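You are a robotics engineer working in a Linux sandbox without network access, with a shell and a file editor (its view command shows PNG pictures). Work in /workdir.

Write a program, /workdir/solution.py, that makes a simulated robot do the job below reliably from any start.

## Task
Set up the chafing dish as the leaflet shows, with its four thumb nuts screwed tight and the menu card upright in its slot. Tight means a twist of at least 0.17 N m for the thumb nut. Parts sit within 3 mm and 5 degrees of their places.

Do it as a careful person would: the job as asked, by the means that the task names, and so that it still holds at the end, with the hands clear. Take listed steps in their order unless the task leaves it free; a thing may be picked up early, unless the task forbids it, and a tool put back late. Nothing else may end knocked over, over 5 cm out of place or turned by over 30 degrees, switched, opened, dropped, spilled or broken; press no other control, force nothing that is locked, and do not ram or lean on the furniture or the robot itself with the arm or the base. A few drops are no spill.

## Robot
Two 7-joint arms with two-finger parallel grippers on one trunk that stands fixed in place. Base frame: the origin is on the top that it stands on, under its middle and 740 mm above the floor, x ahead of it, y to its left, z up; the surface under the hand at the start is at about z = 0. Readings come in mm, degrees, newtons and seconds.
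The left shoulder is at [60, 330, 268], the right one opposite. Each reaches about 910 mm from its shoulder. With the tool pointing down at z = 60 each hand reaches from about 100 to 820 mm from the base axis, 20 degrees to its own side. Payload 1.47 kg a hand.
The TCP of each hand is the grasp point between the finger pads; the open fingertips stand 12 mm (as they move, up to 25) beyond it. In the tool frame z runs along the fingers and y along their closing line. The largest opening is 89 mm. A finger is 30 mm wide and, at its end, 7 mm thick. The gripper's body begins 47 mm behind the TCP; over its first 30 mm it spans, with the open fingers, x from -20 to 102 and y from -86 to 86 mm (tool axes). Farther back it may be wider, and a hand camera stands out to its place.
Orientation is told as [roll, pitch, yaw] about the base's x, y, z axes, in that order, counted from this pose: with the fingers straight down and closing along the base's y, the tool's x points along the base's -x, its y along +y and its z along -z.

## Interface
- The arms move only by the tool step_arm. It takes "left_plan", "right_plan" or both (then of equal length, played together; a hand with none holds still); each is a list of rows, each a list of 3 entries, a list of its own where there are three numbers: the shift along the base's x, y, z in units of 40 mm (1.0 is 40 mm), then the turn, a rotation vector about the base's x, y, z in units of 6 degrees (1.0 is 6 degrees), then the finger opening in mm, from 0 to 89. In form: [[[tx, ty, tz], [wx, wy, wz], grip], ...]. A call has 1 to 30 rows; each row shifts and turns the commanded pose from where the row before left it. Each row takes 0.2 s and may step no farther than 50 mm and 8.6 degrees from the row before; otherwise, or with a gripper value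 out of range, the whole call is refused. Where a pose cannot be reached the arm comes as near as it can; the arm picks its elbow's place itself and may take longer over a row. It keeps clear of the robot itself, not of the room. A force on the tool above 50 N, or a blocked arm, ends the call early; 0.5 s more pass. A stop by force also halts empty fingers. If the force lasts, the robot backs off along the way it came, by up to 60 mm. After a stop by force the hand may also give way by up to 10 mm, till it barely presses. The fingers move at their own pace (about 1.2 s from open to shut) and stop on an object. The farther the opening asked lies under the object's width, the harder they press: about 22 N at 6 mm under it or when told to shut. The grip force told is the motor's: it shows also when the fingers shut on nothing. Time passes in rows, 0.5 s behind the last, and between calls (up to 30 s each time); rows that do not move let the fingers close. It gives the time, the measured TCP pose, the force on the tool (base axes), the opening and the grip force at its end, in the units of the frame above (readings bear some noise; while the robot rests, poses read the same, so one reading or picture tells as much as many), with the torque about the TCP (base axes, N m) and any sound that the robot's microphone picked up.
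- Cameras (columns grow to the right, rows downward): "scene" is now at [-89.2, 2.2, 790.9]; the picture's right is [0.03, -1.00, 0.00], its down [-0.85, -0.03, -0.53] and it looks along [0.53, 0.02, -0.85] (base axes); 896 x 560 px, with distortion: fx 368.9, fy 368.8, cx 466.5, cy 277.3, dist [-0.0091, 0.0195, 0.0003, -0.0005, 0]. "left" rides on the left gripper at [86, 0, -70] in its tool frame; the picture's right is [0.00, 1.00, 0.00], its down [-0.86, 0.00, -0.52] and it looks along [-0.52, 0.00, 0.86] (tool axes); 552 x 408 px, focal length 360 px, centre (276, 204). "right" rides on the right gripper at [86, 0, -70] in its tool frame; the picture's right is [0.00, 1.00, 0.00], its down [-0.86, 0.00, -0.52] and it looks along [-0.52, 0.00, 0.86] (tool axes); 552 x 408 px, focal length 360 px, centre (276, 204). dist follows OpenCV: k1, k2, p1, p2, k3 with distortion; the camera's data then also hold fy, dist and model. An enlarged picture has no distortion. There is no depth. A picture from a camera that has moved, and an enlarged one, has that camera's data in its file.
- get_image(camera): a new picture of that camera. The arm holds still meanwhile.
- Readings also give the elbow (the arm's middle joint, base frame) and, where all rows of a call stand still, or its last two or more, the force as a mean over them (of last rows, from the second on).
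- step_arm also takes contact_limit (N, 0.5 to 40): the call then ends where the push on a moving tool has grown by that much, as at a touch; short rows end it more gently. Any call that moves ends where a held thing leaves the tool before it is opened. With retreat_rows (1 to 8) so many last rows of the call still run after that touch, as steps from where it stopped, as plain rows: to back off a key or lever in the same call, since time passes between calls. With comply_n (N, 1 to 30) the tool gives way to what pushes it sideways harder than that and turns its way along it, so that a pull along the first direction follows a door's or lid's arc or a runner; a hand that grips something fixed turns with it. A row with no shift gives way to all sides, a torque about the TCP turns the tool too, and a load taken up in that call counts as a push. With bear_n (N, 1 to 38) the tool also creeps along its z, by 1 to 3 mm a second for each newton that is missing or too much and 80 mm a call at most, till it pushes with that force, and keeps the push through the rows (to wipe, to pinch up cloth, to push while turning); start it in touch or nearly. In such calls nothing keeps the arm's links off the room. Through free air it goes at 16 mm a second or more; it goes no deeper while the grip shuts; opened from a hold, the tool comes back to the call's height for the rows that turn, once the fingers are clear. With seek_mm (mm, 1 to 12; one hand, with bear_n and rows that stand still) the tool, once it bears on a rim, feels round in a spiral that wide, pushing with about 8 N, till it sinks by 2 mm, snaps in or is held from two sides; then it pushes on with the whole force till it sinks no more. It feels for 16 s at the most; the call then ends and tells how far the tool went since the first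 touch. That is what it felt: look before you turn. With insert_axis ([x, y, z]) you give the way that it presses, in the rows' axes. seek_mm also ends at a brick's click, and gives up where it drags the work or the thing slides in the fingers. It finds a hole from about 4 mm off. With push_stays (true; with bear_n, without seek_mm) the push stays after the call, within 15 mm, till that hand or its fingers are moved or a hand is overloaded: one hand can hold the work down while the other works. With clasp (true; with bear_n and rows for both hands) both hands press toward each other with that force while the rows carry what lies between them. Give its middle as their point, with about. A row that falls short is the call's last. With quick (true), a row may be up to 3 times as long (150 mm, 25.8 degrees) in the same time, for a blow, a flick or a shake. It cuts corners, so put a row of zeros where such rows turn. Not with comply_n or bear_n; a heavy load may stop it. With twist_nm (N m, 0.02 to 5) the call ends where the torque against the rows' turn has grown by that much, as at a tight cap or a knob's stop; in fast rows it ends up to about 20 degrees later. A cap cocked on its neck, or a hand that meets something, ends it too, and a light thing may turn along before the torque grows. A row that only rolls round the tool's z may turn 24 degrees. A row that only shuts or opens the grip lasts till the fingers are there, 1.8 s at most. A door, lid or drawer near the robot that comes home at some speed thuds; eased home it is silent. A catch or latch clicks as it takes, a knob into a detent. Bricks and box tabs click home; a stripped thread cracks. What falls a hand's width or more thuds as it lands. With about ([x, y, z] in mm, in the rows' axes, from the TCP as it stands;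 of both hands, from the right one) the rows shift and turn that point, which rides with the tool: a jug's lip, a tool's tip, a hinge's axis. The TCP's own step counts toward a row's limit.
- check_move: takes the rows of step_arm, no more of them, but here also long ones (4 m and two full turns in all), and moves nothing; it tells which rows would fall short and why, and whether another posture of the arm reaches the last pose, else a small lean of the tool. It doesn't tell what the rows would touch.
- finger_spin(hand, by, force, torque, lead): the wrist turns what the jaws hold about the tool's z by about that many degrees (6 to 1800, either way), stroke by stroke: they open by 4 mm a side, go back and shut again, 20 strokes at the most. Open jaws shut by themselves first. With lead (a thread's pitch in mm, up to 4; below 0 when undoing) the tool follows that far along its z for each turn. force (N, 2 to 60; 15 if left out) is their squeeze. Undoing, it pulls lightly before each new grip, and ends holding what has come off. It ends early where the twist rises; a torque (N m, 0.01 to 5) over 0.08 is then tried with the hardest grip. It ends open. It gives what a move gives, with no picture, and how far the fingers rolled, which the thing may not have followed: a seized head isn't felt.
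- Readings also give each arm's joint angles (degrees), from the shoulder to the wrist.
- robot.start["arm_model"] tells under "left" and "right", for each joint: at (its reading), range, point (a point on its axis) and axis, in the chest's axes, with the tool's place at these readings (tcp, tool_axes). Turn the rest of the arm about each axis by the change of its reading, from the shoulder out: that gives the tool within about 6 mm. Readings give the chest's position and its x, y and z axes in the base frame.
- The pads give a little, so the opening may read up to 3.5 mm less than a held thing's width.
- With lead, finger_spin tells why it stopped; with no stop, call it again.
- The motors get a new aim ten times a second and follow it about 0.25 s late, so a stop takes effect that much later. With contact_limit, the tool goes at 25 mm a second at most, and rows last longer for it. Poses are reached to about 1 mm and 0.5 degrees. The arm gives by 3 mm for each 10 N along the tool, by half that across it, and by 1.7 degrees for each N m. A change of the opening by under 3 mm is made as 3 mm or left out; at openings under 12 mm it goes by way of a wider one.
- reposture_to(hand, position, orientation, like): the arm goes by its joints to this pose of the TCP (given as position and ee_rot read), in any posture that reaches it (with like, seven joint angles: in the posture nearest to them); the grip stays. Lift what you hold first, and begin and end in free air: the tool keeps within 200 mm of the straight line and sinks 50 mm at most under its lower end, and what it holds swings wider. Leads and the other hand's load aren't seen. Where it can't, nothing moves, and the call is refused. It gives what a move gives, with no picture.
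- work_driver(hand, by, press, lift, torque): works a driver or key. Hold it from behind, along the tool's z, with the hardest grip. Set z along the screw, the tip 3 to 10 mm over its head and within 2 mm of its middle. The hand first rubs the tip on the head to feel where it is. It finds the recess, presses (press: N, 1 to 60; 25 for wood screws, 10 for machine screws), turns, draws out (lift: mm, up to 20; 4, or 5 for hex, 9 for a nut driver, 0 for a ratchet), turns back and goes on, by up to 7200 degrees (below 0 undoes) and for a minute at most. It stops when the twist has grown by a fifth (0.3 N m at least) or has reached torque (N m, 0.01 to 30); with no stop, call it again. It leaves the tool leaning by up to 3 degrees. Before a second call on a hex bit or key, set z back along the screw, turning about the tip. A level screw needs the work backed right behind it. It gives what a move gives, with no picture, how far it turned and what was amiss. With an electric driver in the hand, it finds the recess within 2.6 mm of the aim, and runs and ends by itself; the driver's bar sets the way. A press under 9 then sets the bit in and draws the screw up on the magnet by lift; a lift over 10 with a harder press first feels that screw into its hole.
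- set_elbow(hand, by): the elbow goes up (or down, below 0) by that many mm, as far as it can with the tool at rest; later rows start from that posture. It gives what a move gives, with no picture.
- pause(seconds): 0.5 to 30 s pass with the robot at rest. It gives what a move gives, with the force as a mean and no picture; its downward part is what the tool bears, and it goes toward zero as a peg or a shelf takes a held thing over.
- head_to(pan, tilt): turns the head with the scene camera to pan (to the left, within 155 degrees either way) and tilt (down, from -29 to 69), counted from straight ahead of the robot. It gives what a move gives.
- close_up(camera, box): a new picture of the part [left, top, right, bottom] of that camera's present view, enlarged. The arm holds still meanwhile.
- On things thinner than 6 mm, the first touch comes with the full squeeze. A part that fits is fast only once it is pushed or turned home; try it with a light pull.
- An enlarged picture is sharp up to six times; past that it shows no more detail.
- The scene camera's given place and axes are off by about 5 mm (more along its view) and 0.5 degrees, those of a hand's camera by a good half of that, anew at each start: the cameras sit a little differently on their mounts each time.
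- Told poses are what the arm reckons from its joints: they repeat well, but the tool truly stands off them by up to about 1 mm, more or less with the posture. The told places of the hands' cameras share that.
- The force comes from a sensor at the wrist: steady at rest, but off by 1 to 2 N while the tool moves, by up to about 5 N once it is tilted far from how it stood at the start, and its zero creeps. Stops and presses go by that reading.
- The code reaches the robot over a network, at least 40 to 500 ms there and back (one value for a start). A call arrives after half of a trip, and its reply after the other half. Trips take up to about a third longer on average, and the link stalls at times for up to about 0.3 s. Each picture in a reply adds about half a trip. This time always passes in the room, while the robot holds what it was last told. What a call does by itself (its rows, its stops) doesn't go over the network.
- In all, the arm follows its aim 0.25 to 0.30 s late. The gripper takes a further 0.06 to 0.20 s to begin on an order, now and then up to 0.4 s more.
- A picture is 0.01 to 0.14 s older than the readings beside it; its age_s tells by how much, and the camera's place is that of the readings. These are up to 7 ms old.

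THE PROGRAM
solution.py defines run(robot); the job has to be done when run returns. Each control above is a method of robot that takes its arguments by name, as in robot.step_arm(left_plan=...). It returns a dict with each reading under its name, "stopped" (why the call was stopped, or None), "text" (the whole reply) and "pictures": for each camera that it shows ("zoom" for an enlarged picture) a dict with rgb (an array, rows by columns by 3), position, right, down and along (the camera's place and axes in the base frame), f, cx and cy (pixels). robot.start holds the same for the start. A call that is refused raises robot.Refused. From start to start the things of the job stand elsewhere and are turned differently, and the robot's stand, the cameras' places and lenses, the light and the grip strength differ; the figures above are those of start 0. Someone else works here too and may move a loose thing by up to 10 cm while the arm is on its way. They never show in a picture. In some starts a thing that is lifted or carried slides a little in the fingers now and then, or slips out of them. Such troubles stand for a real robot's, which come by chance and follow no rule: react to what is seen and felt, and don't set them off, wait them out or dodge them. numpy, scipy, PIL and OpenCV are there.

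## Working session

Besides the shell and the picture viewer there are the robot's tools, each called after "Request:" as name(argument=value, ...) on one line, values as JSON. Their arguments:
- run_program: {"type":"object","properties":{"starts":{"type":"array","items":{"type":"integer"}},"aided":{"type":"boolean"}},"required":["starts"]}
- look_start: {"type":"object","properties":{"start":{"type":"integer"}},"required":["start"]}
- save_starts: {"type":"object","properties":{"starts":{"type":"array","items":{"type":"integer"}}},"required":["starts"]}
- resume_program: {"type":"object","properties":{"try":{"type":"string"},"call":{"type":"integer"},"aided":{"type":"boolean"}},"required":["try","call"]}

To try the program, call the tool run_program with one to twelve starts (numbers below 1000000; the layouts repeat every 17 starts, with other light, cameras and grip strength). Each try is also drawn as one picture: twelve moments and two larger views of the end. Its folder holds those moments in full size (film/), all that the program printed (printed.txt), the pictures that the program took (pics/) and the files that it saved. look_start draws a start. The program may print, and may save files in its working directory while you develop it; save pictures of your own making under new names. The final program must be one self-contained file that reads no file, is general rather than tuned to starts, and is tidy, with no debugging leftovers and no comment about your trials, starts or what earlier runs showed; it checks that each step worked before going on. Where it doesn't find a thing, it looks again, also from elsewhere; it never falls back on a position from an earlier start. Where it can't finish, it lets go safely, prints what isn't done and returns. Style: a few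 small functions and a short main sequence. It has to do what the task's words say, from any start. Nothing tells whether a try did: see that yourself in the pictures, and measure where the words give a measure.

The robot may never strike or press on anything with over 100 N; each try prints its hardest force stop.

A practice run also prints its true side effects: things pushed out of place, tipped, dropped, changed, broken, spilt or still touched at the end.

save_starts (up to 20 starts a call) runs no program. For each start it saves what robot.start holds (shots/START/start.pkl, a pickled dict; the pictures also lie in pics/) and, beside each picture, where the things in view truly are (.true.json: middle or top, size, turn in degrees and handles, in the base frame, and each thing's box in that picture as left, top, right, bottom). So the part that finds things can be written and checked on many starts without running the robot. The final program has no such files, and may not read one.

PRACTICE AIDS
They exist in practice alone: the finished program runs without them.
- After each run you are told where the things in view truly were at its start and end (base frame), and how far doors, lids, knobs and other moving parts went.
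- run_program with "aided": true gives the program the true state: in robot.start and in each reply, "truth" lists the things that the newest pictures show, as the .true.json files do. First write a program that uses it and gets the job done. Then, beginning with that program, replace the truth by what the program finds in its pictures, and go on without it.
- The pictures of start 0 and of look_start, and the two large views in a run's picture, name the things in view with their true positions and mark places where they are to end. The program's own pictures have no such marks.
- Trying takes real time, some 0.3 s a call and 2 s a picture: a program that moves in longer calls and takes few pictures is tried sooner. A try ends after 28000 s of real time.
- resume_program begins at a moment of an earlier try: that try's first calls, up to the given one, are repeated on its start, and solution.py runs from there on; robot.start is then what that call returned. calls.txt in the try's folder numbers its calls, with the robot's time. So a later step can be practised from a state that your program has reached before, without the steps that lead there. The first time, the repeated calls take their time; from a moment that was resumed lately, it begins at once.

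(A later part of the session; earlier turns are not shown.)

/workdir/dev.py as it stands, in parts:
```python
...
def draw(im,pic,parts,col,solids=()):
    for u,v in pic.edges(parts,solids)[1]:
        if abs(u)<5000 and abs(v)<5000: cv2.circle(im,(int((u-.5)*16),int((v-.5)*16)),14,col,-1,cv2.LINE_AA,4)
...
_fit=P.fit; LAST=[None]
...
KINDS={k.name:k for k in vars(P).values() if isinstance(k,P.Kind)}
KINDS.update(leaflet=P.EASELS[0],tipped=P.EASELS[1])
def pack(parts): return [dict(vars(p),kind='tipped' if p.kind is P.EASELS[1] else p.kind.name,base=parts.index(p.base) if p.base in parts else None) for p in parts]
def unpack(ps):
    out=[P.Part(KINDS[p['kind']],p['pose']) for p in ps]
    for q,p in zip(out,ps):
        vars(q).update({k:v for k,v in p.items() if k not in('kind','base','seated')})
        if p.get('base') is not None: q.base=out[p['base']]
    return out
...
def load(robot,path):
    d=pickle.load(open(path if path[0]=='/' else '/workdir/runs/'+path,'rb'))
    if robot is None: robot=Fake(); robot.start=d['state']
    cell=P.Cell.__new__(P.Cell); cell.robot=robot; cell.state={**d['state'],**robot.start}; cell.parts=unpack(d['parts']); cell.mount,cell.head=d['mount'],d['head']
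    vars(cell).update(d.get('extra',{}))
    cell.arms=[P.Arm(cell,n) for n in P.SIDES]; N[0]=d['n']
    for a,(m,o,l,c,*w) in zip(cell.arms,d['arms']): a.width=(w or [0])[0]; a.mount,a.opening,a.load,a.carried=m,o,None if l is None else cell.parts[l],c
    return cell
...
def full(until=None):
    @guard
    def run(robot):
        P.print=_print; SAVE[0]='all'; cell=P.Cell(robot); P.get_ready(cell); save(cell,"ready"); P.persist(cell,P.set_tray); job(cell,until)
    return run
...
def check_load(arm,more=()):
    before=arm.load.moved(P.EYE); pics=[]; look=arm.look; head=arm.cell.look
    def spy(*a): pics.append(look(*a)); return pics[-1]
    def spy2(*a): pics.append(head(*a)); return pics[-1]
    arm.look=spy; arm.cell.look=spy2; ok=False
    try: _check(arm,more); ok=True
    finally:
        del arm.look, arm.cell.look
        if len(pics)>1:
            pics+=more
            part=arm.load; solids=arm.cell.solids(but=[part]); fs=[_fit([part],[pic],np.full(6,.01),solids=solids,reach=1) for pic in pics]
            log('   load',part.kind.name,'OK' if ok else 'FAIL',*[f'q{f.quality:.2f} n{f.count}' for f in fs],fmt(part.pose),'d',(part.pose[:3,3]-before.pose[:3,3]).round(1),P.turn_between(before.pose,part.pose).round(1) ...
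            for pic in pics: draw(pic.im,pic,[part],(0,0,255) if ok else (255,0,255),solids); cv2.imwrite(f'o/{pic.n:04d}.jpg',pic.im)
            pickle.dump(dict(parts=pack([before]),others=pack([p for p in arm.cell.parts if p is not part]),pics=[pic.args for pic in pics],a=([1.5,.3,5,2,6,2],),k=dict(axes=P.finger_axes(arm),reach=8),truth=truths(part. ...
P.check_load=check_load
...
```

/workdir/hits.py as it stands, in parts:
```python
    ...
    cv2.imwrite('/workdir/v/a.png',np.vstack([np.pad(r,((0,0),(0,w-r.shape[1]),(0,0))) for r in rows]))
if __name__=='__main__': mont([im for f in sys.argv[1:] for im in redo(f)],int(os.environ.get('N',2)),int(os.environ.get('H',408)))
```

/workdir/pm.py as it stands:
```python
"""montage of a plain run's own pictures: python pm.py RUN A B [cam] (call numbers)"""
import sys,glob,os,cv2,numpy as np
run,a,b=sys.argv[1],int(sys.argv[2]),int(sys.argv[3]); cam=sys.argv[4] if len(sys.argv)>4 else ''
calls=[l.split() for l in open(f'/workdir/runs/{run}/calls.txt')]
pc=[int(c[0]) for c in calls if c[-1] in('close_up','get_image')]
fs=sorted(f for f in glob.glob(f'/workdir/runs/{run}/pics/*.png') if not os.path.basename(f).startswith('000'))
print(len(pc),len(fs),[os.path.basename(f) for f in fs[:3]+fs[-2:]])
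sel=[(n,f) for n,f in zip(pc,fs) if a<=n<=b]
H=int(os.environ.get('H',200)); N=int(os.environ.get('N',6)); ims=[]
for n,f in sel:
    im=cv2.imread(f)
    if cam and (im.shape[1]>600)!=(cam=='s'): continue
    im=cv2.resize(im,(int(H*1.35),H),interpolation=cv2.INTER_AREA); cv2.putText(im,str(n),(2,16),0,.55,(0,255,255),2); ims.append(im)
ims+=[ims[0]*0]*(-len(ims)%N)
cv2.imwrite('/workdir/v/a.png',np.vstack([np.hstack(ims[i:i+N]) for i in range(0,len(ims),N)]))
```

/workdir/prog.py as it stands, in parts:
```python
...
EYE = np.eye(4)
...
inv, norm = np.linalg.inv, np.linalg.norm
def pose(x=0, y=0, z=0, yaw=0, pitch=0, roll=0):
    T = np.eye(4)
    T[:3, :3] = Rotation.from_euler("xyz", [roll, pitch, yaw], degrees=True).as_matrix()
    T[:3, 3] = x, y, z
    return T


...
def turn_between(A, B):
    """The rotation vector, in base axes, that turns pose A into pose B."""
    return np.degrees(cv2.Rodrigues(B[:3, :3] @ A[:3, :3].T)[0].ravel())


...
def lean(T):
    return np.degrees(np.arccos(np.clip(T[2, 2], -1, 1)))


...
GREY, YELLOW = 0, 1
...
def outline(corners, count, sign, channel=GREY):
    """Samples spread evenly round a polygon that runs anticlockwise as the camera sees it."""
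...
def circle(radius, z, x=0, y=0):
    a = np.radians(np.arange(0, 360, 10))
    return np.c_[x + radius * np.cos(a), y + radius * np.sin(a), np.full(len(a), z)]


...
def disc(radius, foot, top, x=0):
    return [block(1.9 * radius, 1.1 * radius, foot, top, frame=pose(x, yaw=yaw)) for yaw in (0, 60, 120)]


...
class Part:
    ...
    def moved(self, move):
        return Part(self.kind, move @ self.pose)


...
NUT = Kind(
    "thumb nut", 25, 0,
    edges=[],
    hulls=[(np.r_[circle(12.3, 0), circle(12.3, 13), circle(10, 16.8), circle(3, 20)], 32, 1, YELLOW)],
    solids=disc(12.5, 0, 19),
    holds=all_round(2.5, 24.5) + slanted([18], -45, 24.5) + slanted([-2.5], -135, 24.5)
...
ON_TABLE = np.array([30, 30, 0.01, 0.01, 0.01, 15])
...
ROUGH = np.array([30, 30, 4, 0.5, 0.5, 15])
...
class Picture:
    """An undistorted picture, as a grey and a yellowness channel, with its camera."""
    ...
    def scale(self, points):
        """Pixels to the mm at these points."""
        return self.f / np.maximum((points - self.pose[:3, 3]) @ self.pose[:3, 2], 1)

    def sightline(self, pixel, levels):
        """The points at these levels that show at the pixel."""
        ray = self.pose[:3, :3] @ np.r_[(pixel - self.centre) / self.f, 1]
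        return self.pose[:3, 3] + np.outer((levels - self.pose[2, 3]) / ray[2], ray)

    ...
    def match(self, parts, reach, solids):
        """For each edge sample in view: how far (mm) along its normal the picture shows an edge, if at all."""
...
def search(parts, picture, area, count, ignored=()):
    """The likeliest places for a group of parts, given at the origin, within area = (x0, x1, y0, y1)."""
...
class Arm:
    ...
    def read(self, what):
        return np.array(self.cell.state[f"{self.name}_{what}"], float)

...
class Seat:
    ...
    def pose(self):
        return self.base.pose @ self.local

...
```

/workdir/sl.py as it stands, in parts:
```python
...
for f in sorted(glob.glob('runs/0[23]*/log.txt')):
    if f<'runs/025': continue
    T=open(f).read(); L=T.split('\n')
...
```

View /workdir/v/a.png

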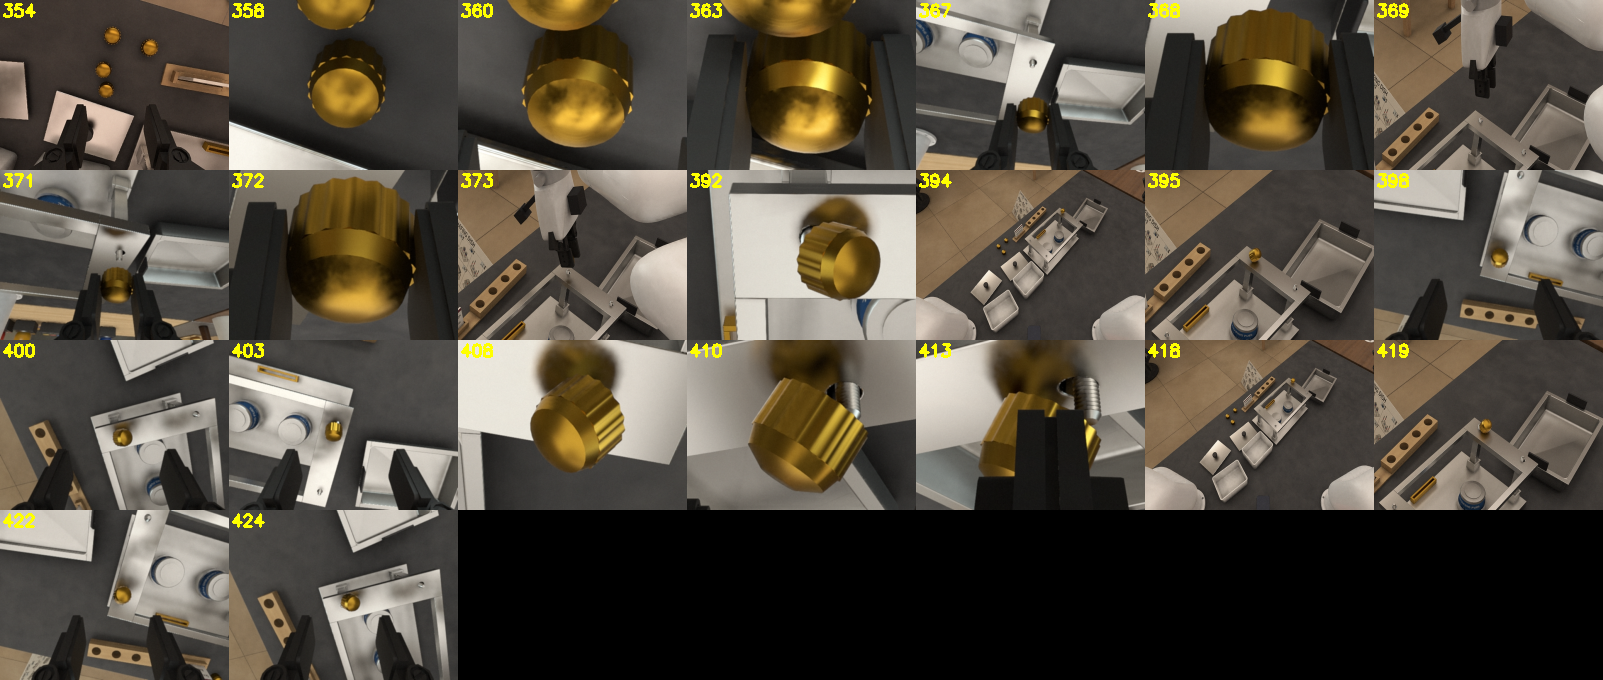

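```bash
cd /workdir && H=125 N=10 python pm.py 032_start125 570 800 h; awk '$1>=570 && $1<=720 {printf "%s%s ", $1, substr($4,1,1)}' runs/032_start125/calls.txt | sed 's/[0-9]*\([sr]\) /\1/g'
```

```text
450 450 ['004_scene.png', '010_zoom.png', '011_zoom.png', '997_zoom.png', '999_zoom.png']
r571c rrs575c s577c ss580c srrr585c 586c 587c s589c 590c 591c ssssssssr601c 602c 603c s605c 606c 607c ssssssssssssrrs623c r625c 626c 627c rr630c rrr634c rr637c rr640c rrr644c rrrr649c rrrr654c rr657c r659c r661c rr664c rr667c rr670c r672c rr675c r677c rs680c s682c ssssr688c rs691c s693c ssssr699c rs702c s704c ss707c srrr712c 713c 714c s716c 717c 718c ss
```

View /workdir/v/a.png

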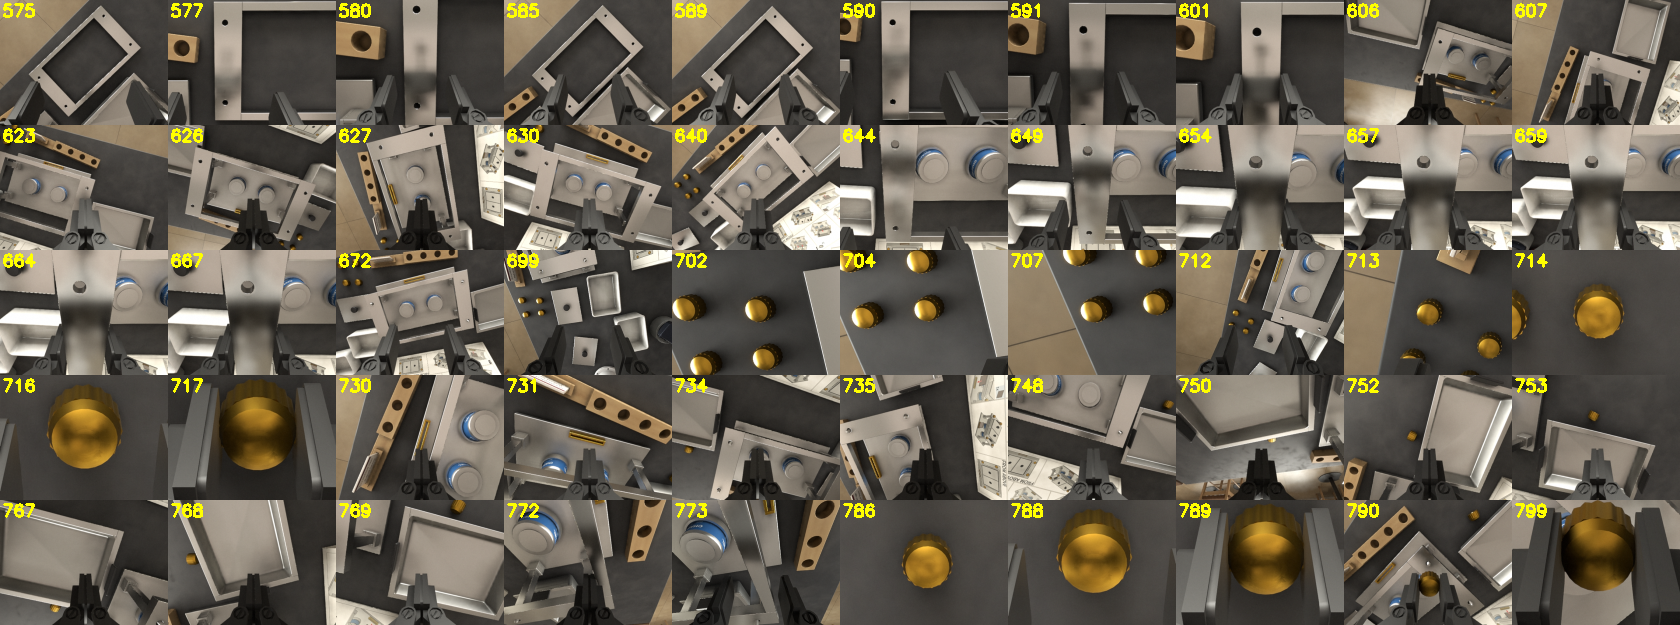

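```bash
cd /workdir && sed -i "s/^fs=sorted(\(.*\))$/fs=sorted((\1),key=lambda f:int(os.path.basename(f).split('_')[0]))/;/^print(len/d" pm.py && H=135 N=9 python pm.py 032_start125 570 745 h
```

```text
(no output)
```

View /workdir/v/a.png

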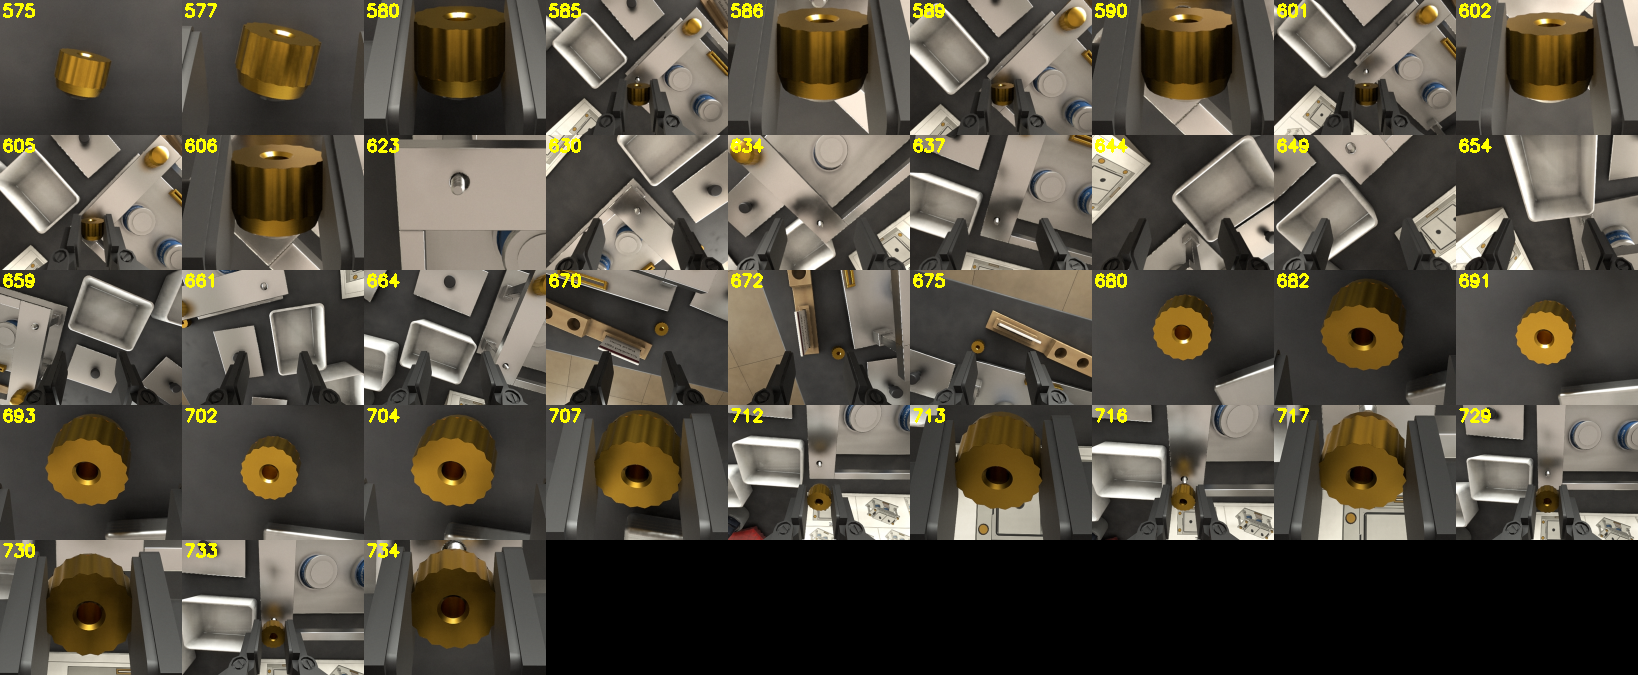

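```bash
cd /workdir && cat > nl.py <<'E'
import glob,re,sys
for f in sorted(glob.glob(f'runs/{sys.argv[1]}/log.txt')):
    L=open(f).read().split('\n'); out=None
    for i,l in enumerate(L):
        if l.startswith('== PLAN thumb'):
            out=out or [f[5:-8].replace('_start','/')]; out.append('P'+l.split()[4][0]+l.split('|')[1].split()[1][:-2])
        if out is None: continue
        if 'load thumb' in l: m=re.search(r'q(\S+) .* d \[(.*?)\] \[(.*?)\]',l); out.append(f"L{m[1][1:]},z{m[2].split()[2]},{l.split('vs')[-1]}")
        if l.startswith('#') and i+1<len(L) and L[i+1].startswith('     t'):
            z=re.findall(r'\[([^\]]*)\]',L[i+1])[0].split(',')[2].strip()
            if 'contact_limit=6' in l and ' g0' in l: out.append('v'+z+('' if 'stopped' in L[i+1] else '!'))
            if 'seek' in l: out.append('seek'+z)
            if 'finger_spin' in l: out.append('S'+''.join(re.findall(r'rolled (?:by )?(-?\d+)',L[i+1]))+'@'+z)
        if 'PRINT' in l: out.append('<'+l[-16:]+'>')
        if 'DONE' in l or 'FAILED' in l: print(*out); out=None
E
python nl.py '02[5-9]*'; python nl.py '03[01]*' ; grep -h -A1 finger_spin runs/028_start86/log.txt | tail -2 | cut -c1-600
```

```text
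025/35 Pl0 L.89,z1.31,   load thumb nut OK q0.89 n32 (620.3 244.9 194.2|1.3 -0.6 -31.8) d [0.48 0.71 1.31] [ 0.6  -1.38 -0.  ] err[0.1 0.8 0.7] yaw0.2 tilt0 L.88,z0.01,   load thumb nut OK q0.88 n31 (618.5 245.0 150.9|-0.2 -0.2 -31.1) d [ 0.01 -0.01  0.01] [ 0.  0. -0.] err[0.5 0.1 0.4] yaw-0.1 tilt2 v157.7 S@155.4 S@152.1 S@154.2
025/35 Pl0 L.86,z0.82,   load thumb nut OK q0.86 n32 (612.6 -30.4 194.6|-1.6 -0.6 -61.2) d [-0.21 -0.61  0.82] [-1.24  1.06 -0.  ] err[  -7.2 -274.2   70.1] yaw-0.2 tilt0 L.83,z-0.01,   load thumb nut OK q0.83 n32 (613.8 -29.2 150.8|0.4 -0.3 -60.7) d [ 0.   -0.01 -0.01] [0. 0. 0.] err[  -6.2 -273.2   26.3] yaw0.3 tilt0 v156.9 S@155.5 S@152.6 S@153.2
025/35 Pl12 L.86,z0.,   load thumb nut OK q0.86 n32 (497.6 246.2 192.7|-0.0 -0.1 29.3) d [-0.    0.01  0.  ] [-0. -0. -0.] err[-0.5 -0.8 -0.8] yaw0.3 tilt0 L.80,z-0.,   load thumb nut OK q0.80 n32 (499.3 246.9 151.6|-0.0 -0.1 28.9) d [-0.    0.01 -0.  ] [-0. -0. -0.] err[ 0.2 -1.1  0.1] yaw-0.1 tilt0 v160.2 Pl0 S@153.5 S@151.3 S@152.6
025/35 Pl12 L.86,z0.,   load thumb nut OK q0.86 n32 (494.2 -27.0 193.6|-0.2 -0.1 -75.8) d [-0.01 -0.01  0.  ] [ 0. -0.  0.] err[  -5.8 -274.    69.1] yaw0.2 tilt0 L.83,z0.,   load thumb nut OK q0.83 n32 (494.7 -26.9 150.0|-0.1 0.3 -75.9) d [-0.01 -0.    0.  ] [ 0. -0. -0.] err[  -5.2 -274.    25.5] yaw0.1 tilt0 v161.3 Pl0 S@154.4 S@152.3 S@152.1
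025/41 Pr0 L.82,z0.,   load thumb nut OK q0.82 n30 (664.5 -154.9 193.5|0.0 0.1 -13.6) d [-0.02  0.01  0.  ] [-0. -0.  0.] err[ 126.5 -258.9  193. ] yaw0.4 tilt0 L.76,z0.,   load thumb nut OK q0.76 n30 (664.4 -156.0 150.8|0.0 0.1 -14.1) d [-0.01  0.    0.  ] [ 0. -0.  0.] err[ 126.4 -260.   150.3] yaw-0.1 tilt0 v156.5 S@153.9 S@151.7 S@153.6
025/41 Pr0 L.74,z1.44,   load thumb nut OK q0.74 n32 (581.0 -241.3 194.0|2.6 2.8 -58.5) d [0.42 1.21 1.44] [ 3.8  -1.02 -0.  ] err[-1.1 -0.9  0.5] yaw0.5 tilt0 L.77,z-0.01,   load thumb nut OK q0.77 n32 (581.0 -241.2 151.0|0.4 0.0 -58.7) d [ 0.   -0.01 -0.01] [ 0.  0. -0.] err[-1.1 -0.3  0.5] yaw0.3 tilt4 v157.4 v157.3 Pr0 S@153.9 S@151.5 S@153.9
025/41 Pl0 L.83,z0.01,   load thumb nut OK q0.83 n32 (467.6 35.7 193.2|-0.1 -0.0 -44.0) d [-0.01  0.    0.01] [-0. -0.  0.] err[-0.4 -0.3 -0.3] yaw0.0 tilt0 L.86,z2.31,   load thumb nut OK q0.86 n32 (466.7 35.7 152.5|0.0 -0.9 -43.8) d [ 0.52 -0.42  2.31] [-0.58 -0.67 -0.  ] err[-0.4 -0.2  1. ] yaw0.2 tilt0 v157.9 v157.9 seek156.5 v156.6 S@153.7 S@151.7 S@153.8 S@153.7
025/41 Pl0 L.91,z1.13,   load thumb nut OK q0.91 n32 (383.3 -51.0 193.9|0.3 -1.9 -13.8) d [1.08 0.38 1.13] [-0.2  -1.95  0.  ] err[-82.  -87.   69.4] yaw0.2 tilt0 L.86,z0.01,   load thumb nut OK q0.86 n32 (382.3 -51.9 150.8|-0.1 0.2 -13.7) d [-0.01  0.    0.01] [0. 0. 0.] err[-82.6 -87.9  26.3] yaw0.3 tilt0 v157.3 S@155.2 S@152.5 S@153.8
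025/47 Pl0 L.91,z0.,   load thumb nut OK q0.91 n32 (615.2 223.7 192.9|-0.1 -0.0 -21.2) d [-0.  0.  0.] [0. 0. 0.] err[-140.8  -86.3  192.4] yaw-0.2 tilt0 L.91,z1.26,   load thumb nut OK q0.91 n32 (613.5 224.1 152.2|0.4 -0.6 -21.2) d [0.53 0.27 1.26] [ 0.27 -0.78 -0.  ] err[-142.6  -85.9  151.7] yaw-0.2 tilt0 v157.7 S@155.6 S@154.1 S@154.2
025/47 Pl0 L.86,z0.3,   load thumb nut OK q0.86 n32 (585.5 -48.3 194.3|3.0 0.2 -20.8) d [0.31 0.88 0.3 ] [ 2.84 -0.71 -0.  ] err[-170.7 -358.8  193.8] yaw0.2 tilt0 L.89,z0.,   load thumb nut OK q0.89 n32 (583.4 -47.1 149.8|0.0 -0.1 -21.4) d [-0.   -0.01  0.  ] [ 0. -0. -0.] err[-172.6 -357.1  149.3] yaw-0.4 tilt0 v157.3 S@155.7 S@154.0 S@153.2
025/47 Pl0 L.83,z0.,   load thumb nut OK q0.83 n32 (493.3 235.3 192.7|-0.1 -0.1 -65.4) d [0.   0.02 0.  ] [-0.  0. -0.] err[-1.6  0.4  0.2] yaw-0.4 tilt0 L.86,z0.,   load thumb nut OK q0.86 n32 (492.6 236.6 151.2|0.0 -0.1 -65.6) d [-0.  0.  0.] [-0. -0. -0.] err[-1.4  0.6 -0.3] yaw0.4 tilt0 v156.4 S@153.3 S@150.6 S@152.8
025/47 Pl12 L.91,z0.,   load thumb nut OK q0.91 n32 (467.5 -36.5 193.0|0.2 -0.3 -80.7) d [-0.    0.01  0.  ] [-0. -0. -0.] err[ 0.5  1.5 -0.5] yaw0.3 tilt0 L.91,z-0.,   load thumb nut OK q0.91 n32 (466.8 -35.0 150.4|-0.2 0.4 -80.8) d [-0. -0. -0.] [0. 0. 0.] err[-0.1  1.9 -0.1] yaw0.2 tilt0 v158.9 Pl0 S@153.9 S@153.8 S@153.0
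028/101 Pr0 L.67,z-0.,0 L.89,z1.8,2 v157.8 v157.8 seek155.5 v155.3 S@155.4 S@152.9 S@154.4
028/101 Pr0 L.80,z-0.,0 L.89,z0.,0 v157.6 S@153.8 S@151.7 S@153.3
028/101 Pl0 L.80,z-0.,0 L.77,z1.3,9 v157.4 Pl0 S@152.7 S@151.3 S@153.0
028/101 Pl0 L.91,z2.3,2 L.89,z0.,0 v157.5 v157.5 seek156.0 v156.0 S@152.4 S@151.3 S@153.8
028/86 Pl0 L.86,z0.,0 L.91,z1.6,3 v157.4 v157.4 seek153.8 v152.2! S@152.2 S@150.4 S@153.0
028/86 Pl0 L.83,z0.,0 L.86,z0.,0 v157.3 S@154.4 S@151.5 S@153.6
028/86 Pl12 L.91,z2.3,3 L.86,z-0.,0 v159.7 v159.2 Pl0 S@153.3 S@151.6 S@151.1
028/86 Pl12 L.83,z1.6,4 L.80,z-0.,0 v158.7 v158.7 seek158.1 v158.1 Pl0 S@152.7 S@151.0 S@153.2
031/103 Pl0 <n: injected drop> Pl0
031/103 Pl0 <n: injected drop> Pl53 L.74,z-0.,0 L.63,z0.,0 v156.8 v156.7 seek154.6 v154.6 Pr0
031/103 Pl12 L.91,z2.3,4 L.91,z-0.3,1 v159.4 Pl0
031/103 Pl12 L.79,z3.4,5 L.79,z1.,11 v159.9 v159.8 seek157.4 v157.2 Pr0
031/108 Pr12 <n: injected drop> Pr12 L.91,z0.,0 L.86,z2.,2 v160.0 v159.9 seek156.8 v156.8 Pr0
031/108 Pr0 < as the tool got> Pl24 L.89,z-0.,0 L.86,z1.9,1 v161.6 v161.6 seek158.8 v158.6! Pr0
031/108 Pl0 L.89,z1.6,1 L.86,z0.,0 v157.1 v156.7
#438 finger_spin hand=left by=1080 force=15 torque=0.27 lead=1 
     t1212.6/1796 [455.9, -23.6, 153.2] [0.2, 0.7, 95.6] F [0.3, 0.6, 0.2] M [-0.1, 0.05, 0.01] gap 37.6 0.0 fingers rolled: 246.0 strokes: 4 stopped: the twist at the wrist rose to the torque asked for
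```

```bash
cd /workdir && export OMP_NUM_THREADS=1 && cat hits.py && cat > nt.py <<'E'
import dev,glob,pickle,sys,cv2
import prog as P
from prog import *
def get(f):
    d=pickle.load(open(f,'rb')); return dev.unpack(d['parts']),dev.unpack(d['others']),[Picture(a,*b) for a,b in d['pics']],d
def model(r1=10.4,z1=17.5,r2=11.9,z2=12.7,rh=12.3,top=20):
    NUT.edges=[outline(circle(r1,z1),16,0),outline(circle(r2,z2),16,0),outline(circle(4.4,0),12,0)]
    NUT.hulls=[(np.r_[circle(rh,0),circle(rh,z2),circle(r1,z1),circle(3,top)],32,1,YELLOW)]
if __name__=='__main__':
    model(); ims=[]
    fs=sorted(glob.glob('runs/028_start86/o/*_nut.pkl'))[4:9]+sorted(glob.glob('runs/031_start108/o/*_nut.pkl'))[4:7]
    for f in fs:
        parts,others,pics,d=get(f); r=dev._fit(parts,pics[:1],ON_TABLE,reach=6); n=parts[0].moved(r.move); im=pics[0].im
        dev.draw(im,pics[0],[n],(0,0,255)); cv2.putText(im,f'{f[-12:-8]} {r.quality:.2f}',(5,20),0,.7,(0,255,255),2); ims.append(cv2.resize(im,(420,310)))
    cv2.imwrite('v/a.png',np.vstack([np.hstack(ims[:4]),np.hstack(ims[4:8])]))
E
python nt.py
```

```text
"""hits.py pkl... : refit recorded fits, draw hits (green) and misses (red)"""
from rec import *
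import os
def redo(f,spread=None,**kw):
    d=rec(f if f[0]=='r' else glob.glob(f'runs/{f}*.pkl')[0]); k={**d['k'],**kw}; solids=[s for p in d['others'] for s in p.solids]
    k={**dict(zip(('spread','axes','reach'),d['a'])),**k}
    if spread is not None: k['spread']=spread
    r=fit(d['parts'],d['pics'],solids=solids,**k); after=[p.moved(r.move) for p in d['parts']]; ims=[]; qs=[]
    for pic in d['pics']:
        pts,n,off,found=pic.match(after,1,solids); hit=found&(abs(off)<np.maximum(.7,1.1/pic.scale(pts))); qs.append(f'{hit.sum()}/{len(hit)}')
        for (u,v),h in zip(pic.project(pts),hit): cv2.circle(pic.im,(int((u-.5)*16),int((v-.5)*16)),22,(0,255,0) if h else (0,0,255),-1,cv2.LINE_AA,4)
        ims.append(pic.im)
    print(f[-26:],f'q{r.quality:.2f}',*qs,dev.fmt(after[0].pose),(after[0].pose-d['parts'][0].pose)[:3,3],turn_between(EYE,r.move))
    return ims
def mont(ims,n=2,h=408):
    ims=[cv2.resize(im,(im.shape[1]*h//im.shape[0],h),interpolation=cv2.INTER_AREA) for im in ims]
    rows=[np.hstack(ims[i:i+n]) for i in range(0,len(ims),n)]; w=max(r.shape[1] for r in rows)
    cv2.imwrite('/workdir/v/a.png',np.vstack([np.pad(r,((0,0),(0,w-r.shape[1]),(0,0))) for r in rows]))
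if __name__=='__main__': mont([im for f in sys.argv[1:] for im in redo(f)],int(os.environ.get('N',2)),int(os.environ.get('H',408)))
```

View /workdir/v/a.png

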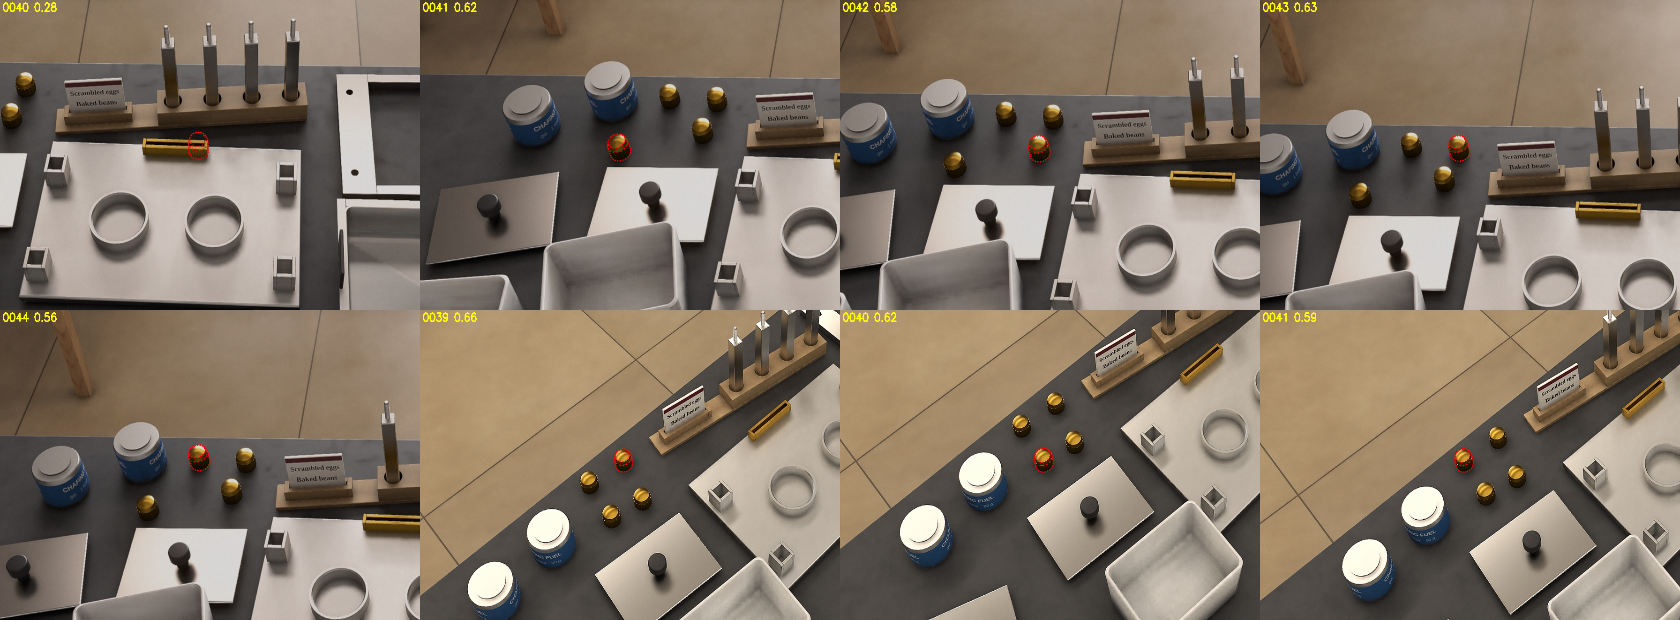

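```bash
cd /workdir && export OMP_NUM_THREADS=1 && cat > t3.py <<'E'
from nt import *
recs=[]
for f in sorted(glob.glob('runs/0[23]*/o/*_nut.pkl')):
    if f<'runs/025' or int(f[-12:-8])<100: continue
    parts,others,pics,d=get(f)
    if pics[0].size[0]<600 and len(pics)==1 and abs(parts[0].pose[2,3])<.5 and lean(parts[0].pose)<1 and pics[0].scale(parts[0].middle)>5: recs.append((f,parts,pics))
print(len(recs))
def ev(show=False,**k):
    model(**k); NUT.solids=disc(12.5,0,12.7)+disc(10.5,12.7,17.5); Q=[]; ims=[]; res=[]
    for f,parts,pics in recs[::2]:
        r=dev._fit(parts,pics,ON_TABLE,reach=3); n=parts[0].moved(r.move); Q.append(r.quality)
        pts,nr,off,found=pics[0].match([n],1,()); res.append(np.where(found,np.minimum(abs(off),.7),.7).mean())
        if show and len(ims)<8: im=pics[0].im; dev.draw(im,pics[0],[n],(0,0,255)); cv2.putText(im,f'{f[-12:-8]} {r.quality:.2f}',(5,20),0,.7,(0,255,255),2); ims.append(cv2.resize(im,(420,310)))
    if show: cv2.imwrite('v/a.png',np.vstack([np.hstack(ims[:4]),np.hstack(ims[4:8])]))
    return np.mean(res),np.mean(Q)
k=dict(r1=10.4,z1=17.5,r2=11.9,z2=12.7,rh=12.3,top=20); best=ev(**k); print(best)
for step in (.5,.25):
  for _ in range(2):
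    for name in k:
        for s in (step,-step):
            t={**k,name:k[name]+s}; e=ev(**t)
            if e[0]<best[0]: best,k=e,t; break
print(k,best); ev(True,**k)
E
time python t3.py
```

```text
50
(np.float64(0.24750465033521984), np.float64(0.8749496627135549))
{'r1': 10.65, 'z1': 17.25, 'r2': 12.15, 'z2': 12.45, 'rh': 12.3, 'top': 20} (np.float64(0.17345786552122675), np.float64(0.8865962587275346))
real	0m19.139s
user	0m18.793s
sys	0m0.207s
```

View /workdir/v/a.png

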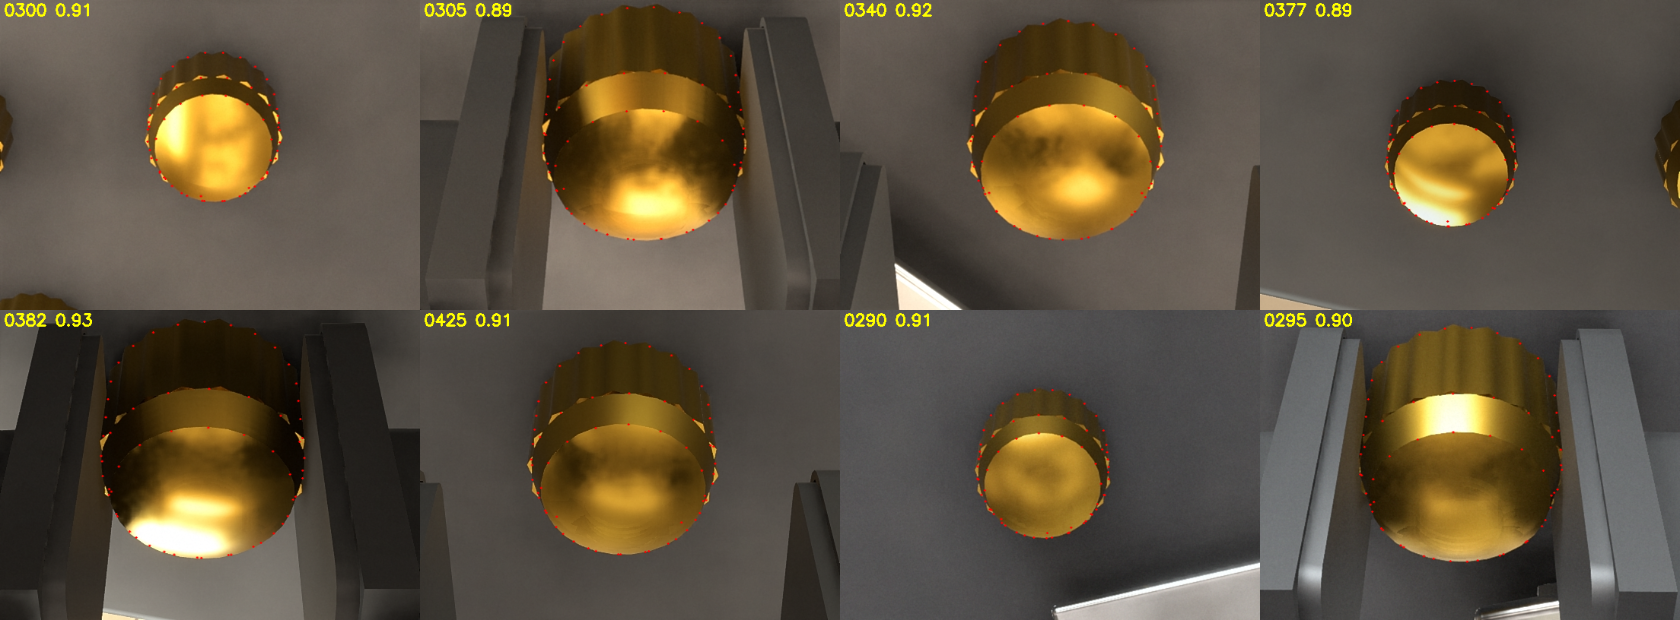

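```bash
cd /workdir && export OMP_NUM_THREADS=1 && cat > t4.py <<'E'
from nt import *
import json,os
old=(NUT.edges,NUT.hulls,NUT.solids)
def new(): model(10.65,17.25,12.15,12.45); NUT.solids=disc(12.5,0,12.5)+disc(10.7,12.5,17.5)
def run():
    out=[]
    for r in ('028_start101','028_start86','031_start103','031_start108'):
        carried=None
        for f in sorted(glob.glob(f'runs/{r}/o/*_nut.pkl')+glob.glob(f'runs/{r}/o/*_load.pkl')):
            if int(os.path.basename(f)[:4])<280: continue
            parts,others,pics,d=get(f)
            if parts[0].kind is not NUT: continue
            if f.endswith('nut.pkl') and len(d['a'])==3:
                q=dev._fit(parts,pics,d['a'][0],d['a'][1],(),3); carried=inv(pics[0].told)@q.move@parts[0].pose
            elif f.endswith('load.pkl'):
                n=Part(NUT,pics[0].told@carried); ax=d['k']['axes']
                q0=dev._fit([n],pics[:1],np.full(6,.1),reach=2)
                q=dev._fit([n],pics[:NP],[1.5,.3,5,3,6,2],ax,[s for p in others for s in p.solids],8); m=inv(ax)@q.move@ax
                out.append((q0.quality,q.quality,*(inv(ax)@(q.move@n.pose-n.pose))[[0,2],3],*turn_between(EYE,m)[:2]))
    out=np.array(out); print(len(out),'mean',out.mean(0),'sd',out.std(0),'max',abs(out).max(0),'min',out[:,:2].min(0))
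for NP in (2,1): run()
new()
for NP in (2,1): run()
def pic(run,n):
    calls=[l.split() for l in open(f'runs/{run}/calls.txt')]; pc=[int(c[0]) for c in calls if c[-1] in('close_up','get_image')]
    fs=sorted((f for f in glob.glob(f'runs/{run}/pics/*.png') if '/000_' not in f),key=lambda f:int(os.path.basename(f).split('_')[0])); f=fs[pc.index(n)]
    j=json.load(open(f[:-3]+'json')); return j,cv2.imread(f)[:,:,::-1]
print(pic('032_start125',680)[0])
E
time python t4.py
```

```text
Traceback (most recent call last):
  File "/workdir/t4.py", line 21, in <module>
    for NP in (2,1): run()
                     ~~~^^
  File "/workdir/t4.py", line 11, in run
    parts,others,pics,d=get(f)
                        ~~~^^^
  File "/workdir/nt.py", line 5, in get
    d=pickle.load(open(f,'rb')); return dev.unpack(d['parts']),dev.unpack(d['others']),[Picture(a,*b) for a,b in d['pics']],d
                                                               ~~~~~~~~~~^^^^^^^^^^^^^
  File "/workdir/dev.py", line 74, in unpack
    out=[P.Part(KINDS[p['kind']],p['pose']) for p in ps]
                ~~~~~^^^^^^^^^^^
KeyError: 'junk'

real	0m4.540s
user	0m4.254s
sys	0m0.161s
```

```bash
cd /workdir && export OMP_NUM_THREADS=1 && sed -i "s/^KINDS.update(leaflet/KINDS.update(junk=P.NUT,leaflet/" dev.py && time python t4.py
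```

```text
28 mean [ 0.8   0.8  -1.37  1.91 -0.27  1.8 ] sd [0.07 0.08 0.72 1.56 1.04 1.23] max [0.91 0.94 2.3  3.83 3.06 4.75] min [0.67 0.68]
28 mean [ 0.8   0.87 -0.69  0.97 -0.03  1.23] sd [0.07 0.07 0.64 1.38 0.37 1.35] max [0.91 0.91 2.1  3.83 0.92 4.75] min [0.67 0.69]
28 mean [ 0.87  0.8  -0.98  0.86  0.06  0.15] sd [0.04 0.08 0.9  1.48 0.51 2.03] max [0.94 0.91 2.38 3.43 1.39 9.13] min [0.76 0.58]
28 mean [ 0.87  0.88 -0.18 -0.17  0.03  0.01] sd [0.04 0.03 0.39 0.91 0.21 0.44] max [0.94 0.94 1.55 3.43 0.54 1.7 ] min [0.76 0.77]
{'position': [627.7, 108.1, 200.1], 'right': [0.2724, -0.9516, -0.1428], 'down': [-0.7682, -0.3045, 0.5633], 'along': [-0.5794, -0.0437, -0.8139], 'f': 1440.8, 'cx': 275.2, 'cy': 402.4, 'age_s': 0.02}
real	0m18.982s
user	0m18.330s
sys	0m0.632s
```

```bash
cd /workdir && export OMP_NUM_THREADS=1 && cat >> nt.py <<'E'
import json,os
def pic(run,n):
    calls=[l.split() for l in open(f'runs/{run}/calls.txt')]; pc=[int(c[0]) for c in calls if c[-1] in('close_up','get_image')]
    fs=sorted((f for f in glob.glob(f'runs/{run}/pics/*.png') if '/000_' not in f),key=lambda f:int(os.path.basename(f).split('_')[0])); f=fs[pc.index(n)]
    j=json.load(open(f[:-3]+'json')); j['rgb']=cv2.imread(f)[:,:,::-1]; return Picture(j)
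E
cat > t5.py <<'E'
from nt import *
model(10.65,17.25,12.15,12.45); NUT.solids=disc(12.5,0,12.5)+disc(10.7,12.5,17.5)
ims=[]
for n in (680,682,693,707):
    p=pic('032_start125',n); ys,xs=np.nonzero(p.channels[1]>.35); c=p.sightline(np.array([xs.mean(),ys.mean()]),np.array([10]))[0]
    for T in (pose(*c[:2]),pose(*c[:2],20,roll=180)):
        a=Part(NUT,T); r=dev._fit([a],[p],ROUGH,reach=6); a=a.moved(r.move); im=p.im.copy(); dev.draw(im,p,[a],(0,0,255)); cv2.putText(im,f'{n} {r.quality:.2f} z{a.pose[2,3]:.1f}',(5,25),0,.9,(0,255,255),2); ims.append(cv2.resize(im,(400,296)))
cv2.imwrite('v/a.png',np.vstack([np.hstack(ims[::2]),np.hstack(ims[1::2])]))
E
python t5.py
```

```text
(no output)
```

View /workdir/v/a.png

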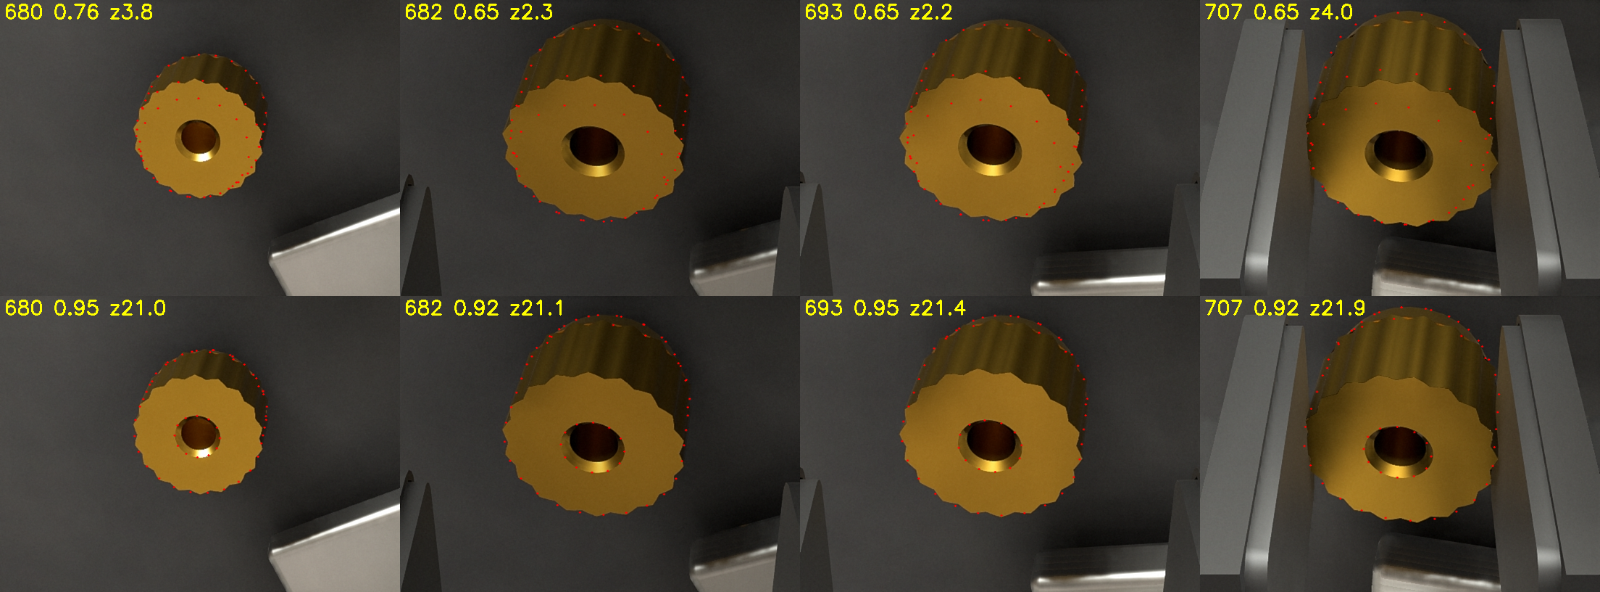

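```bash
cd /workdir && H=150 N=8 python pm.py 032_start125 1170 1245
```

```text
(no output)
```

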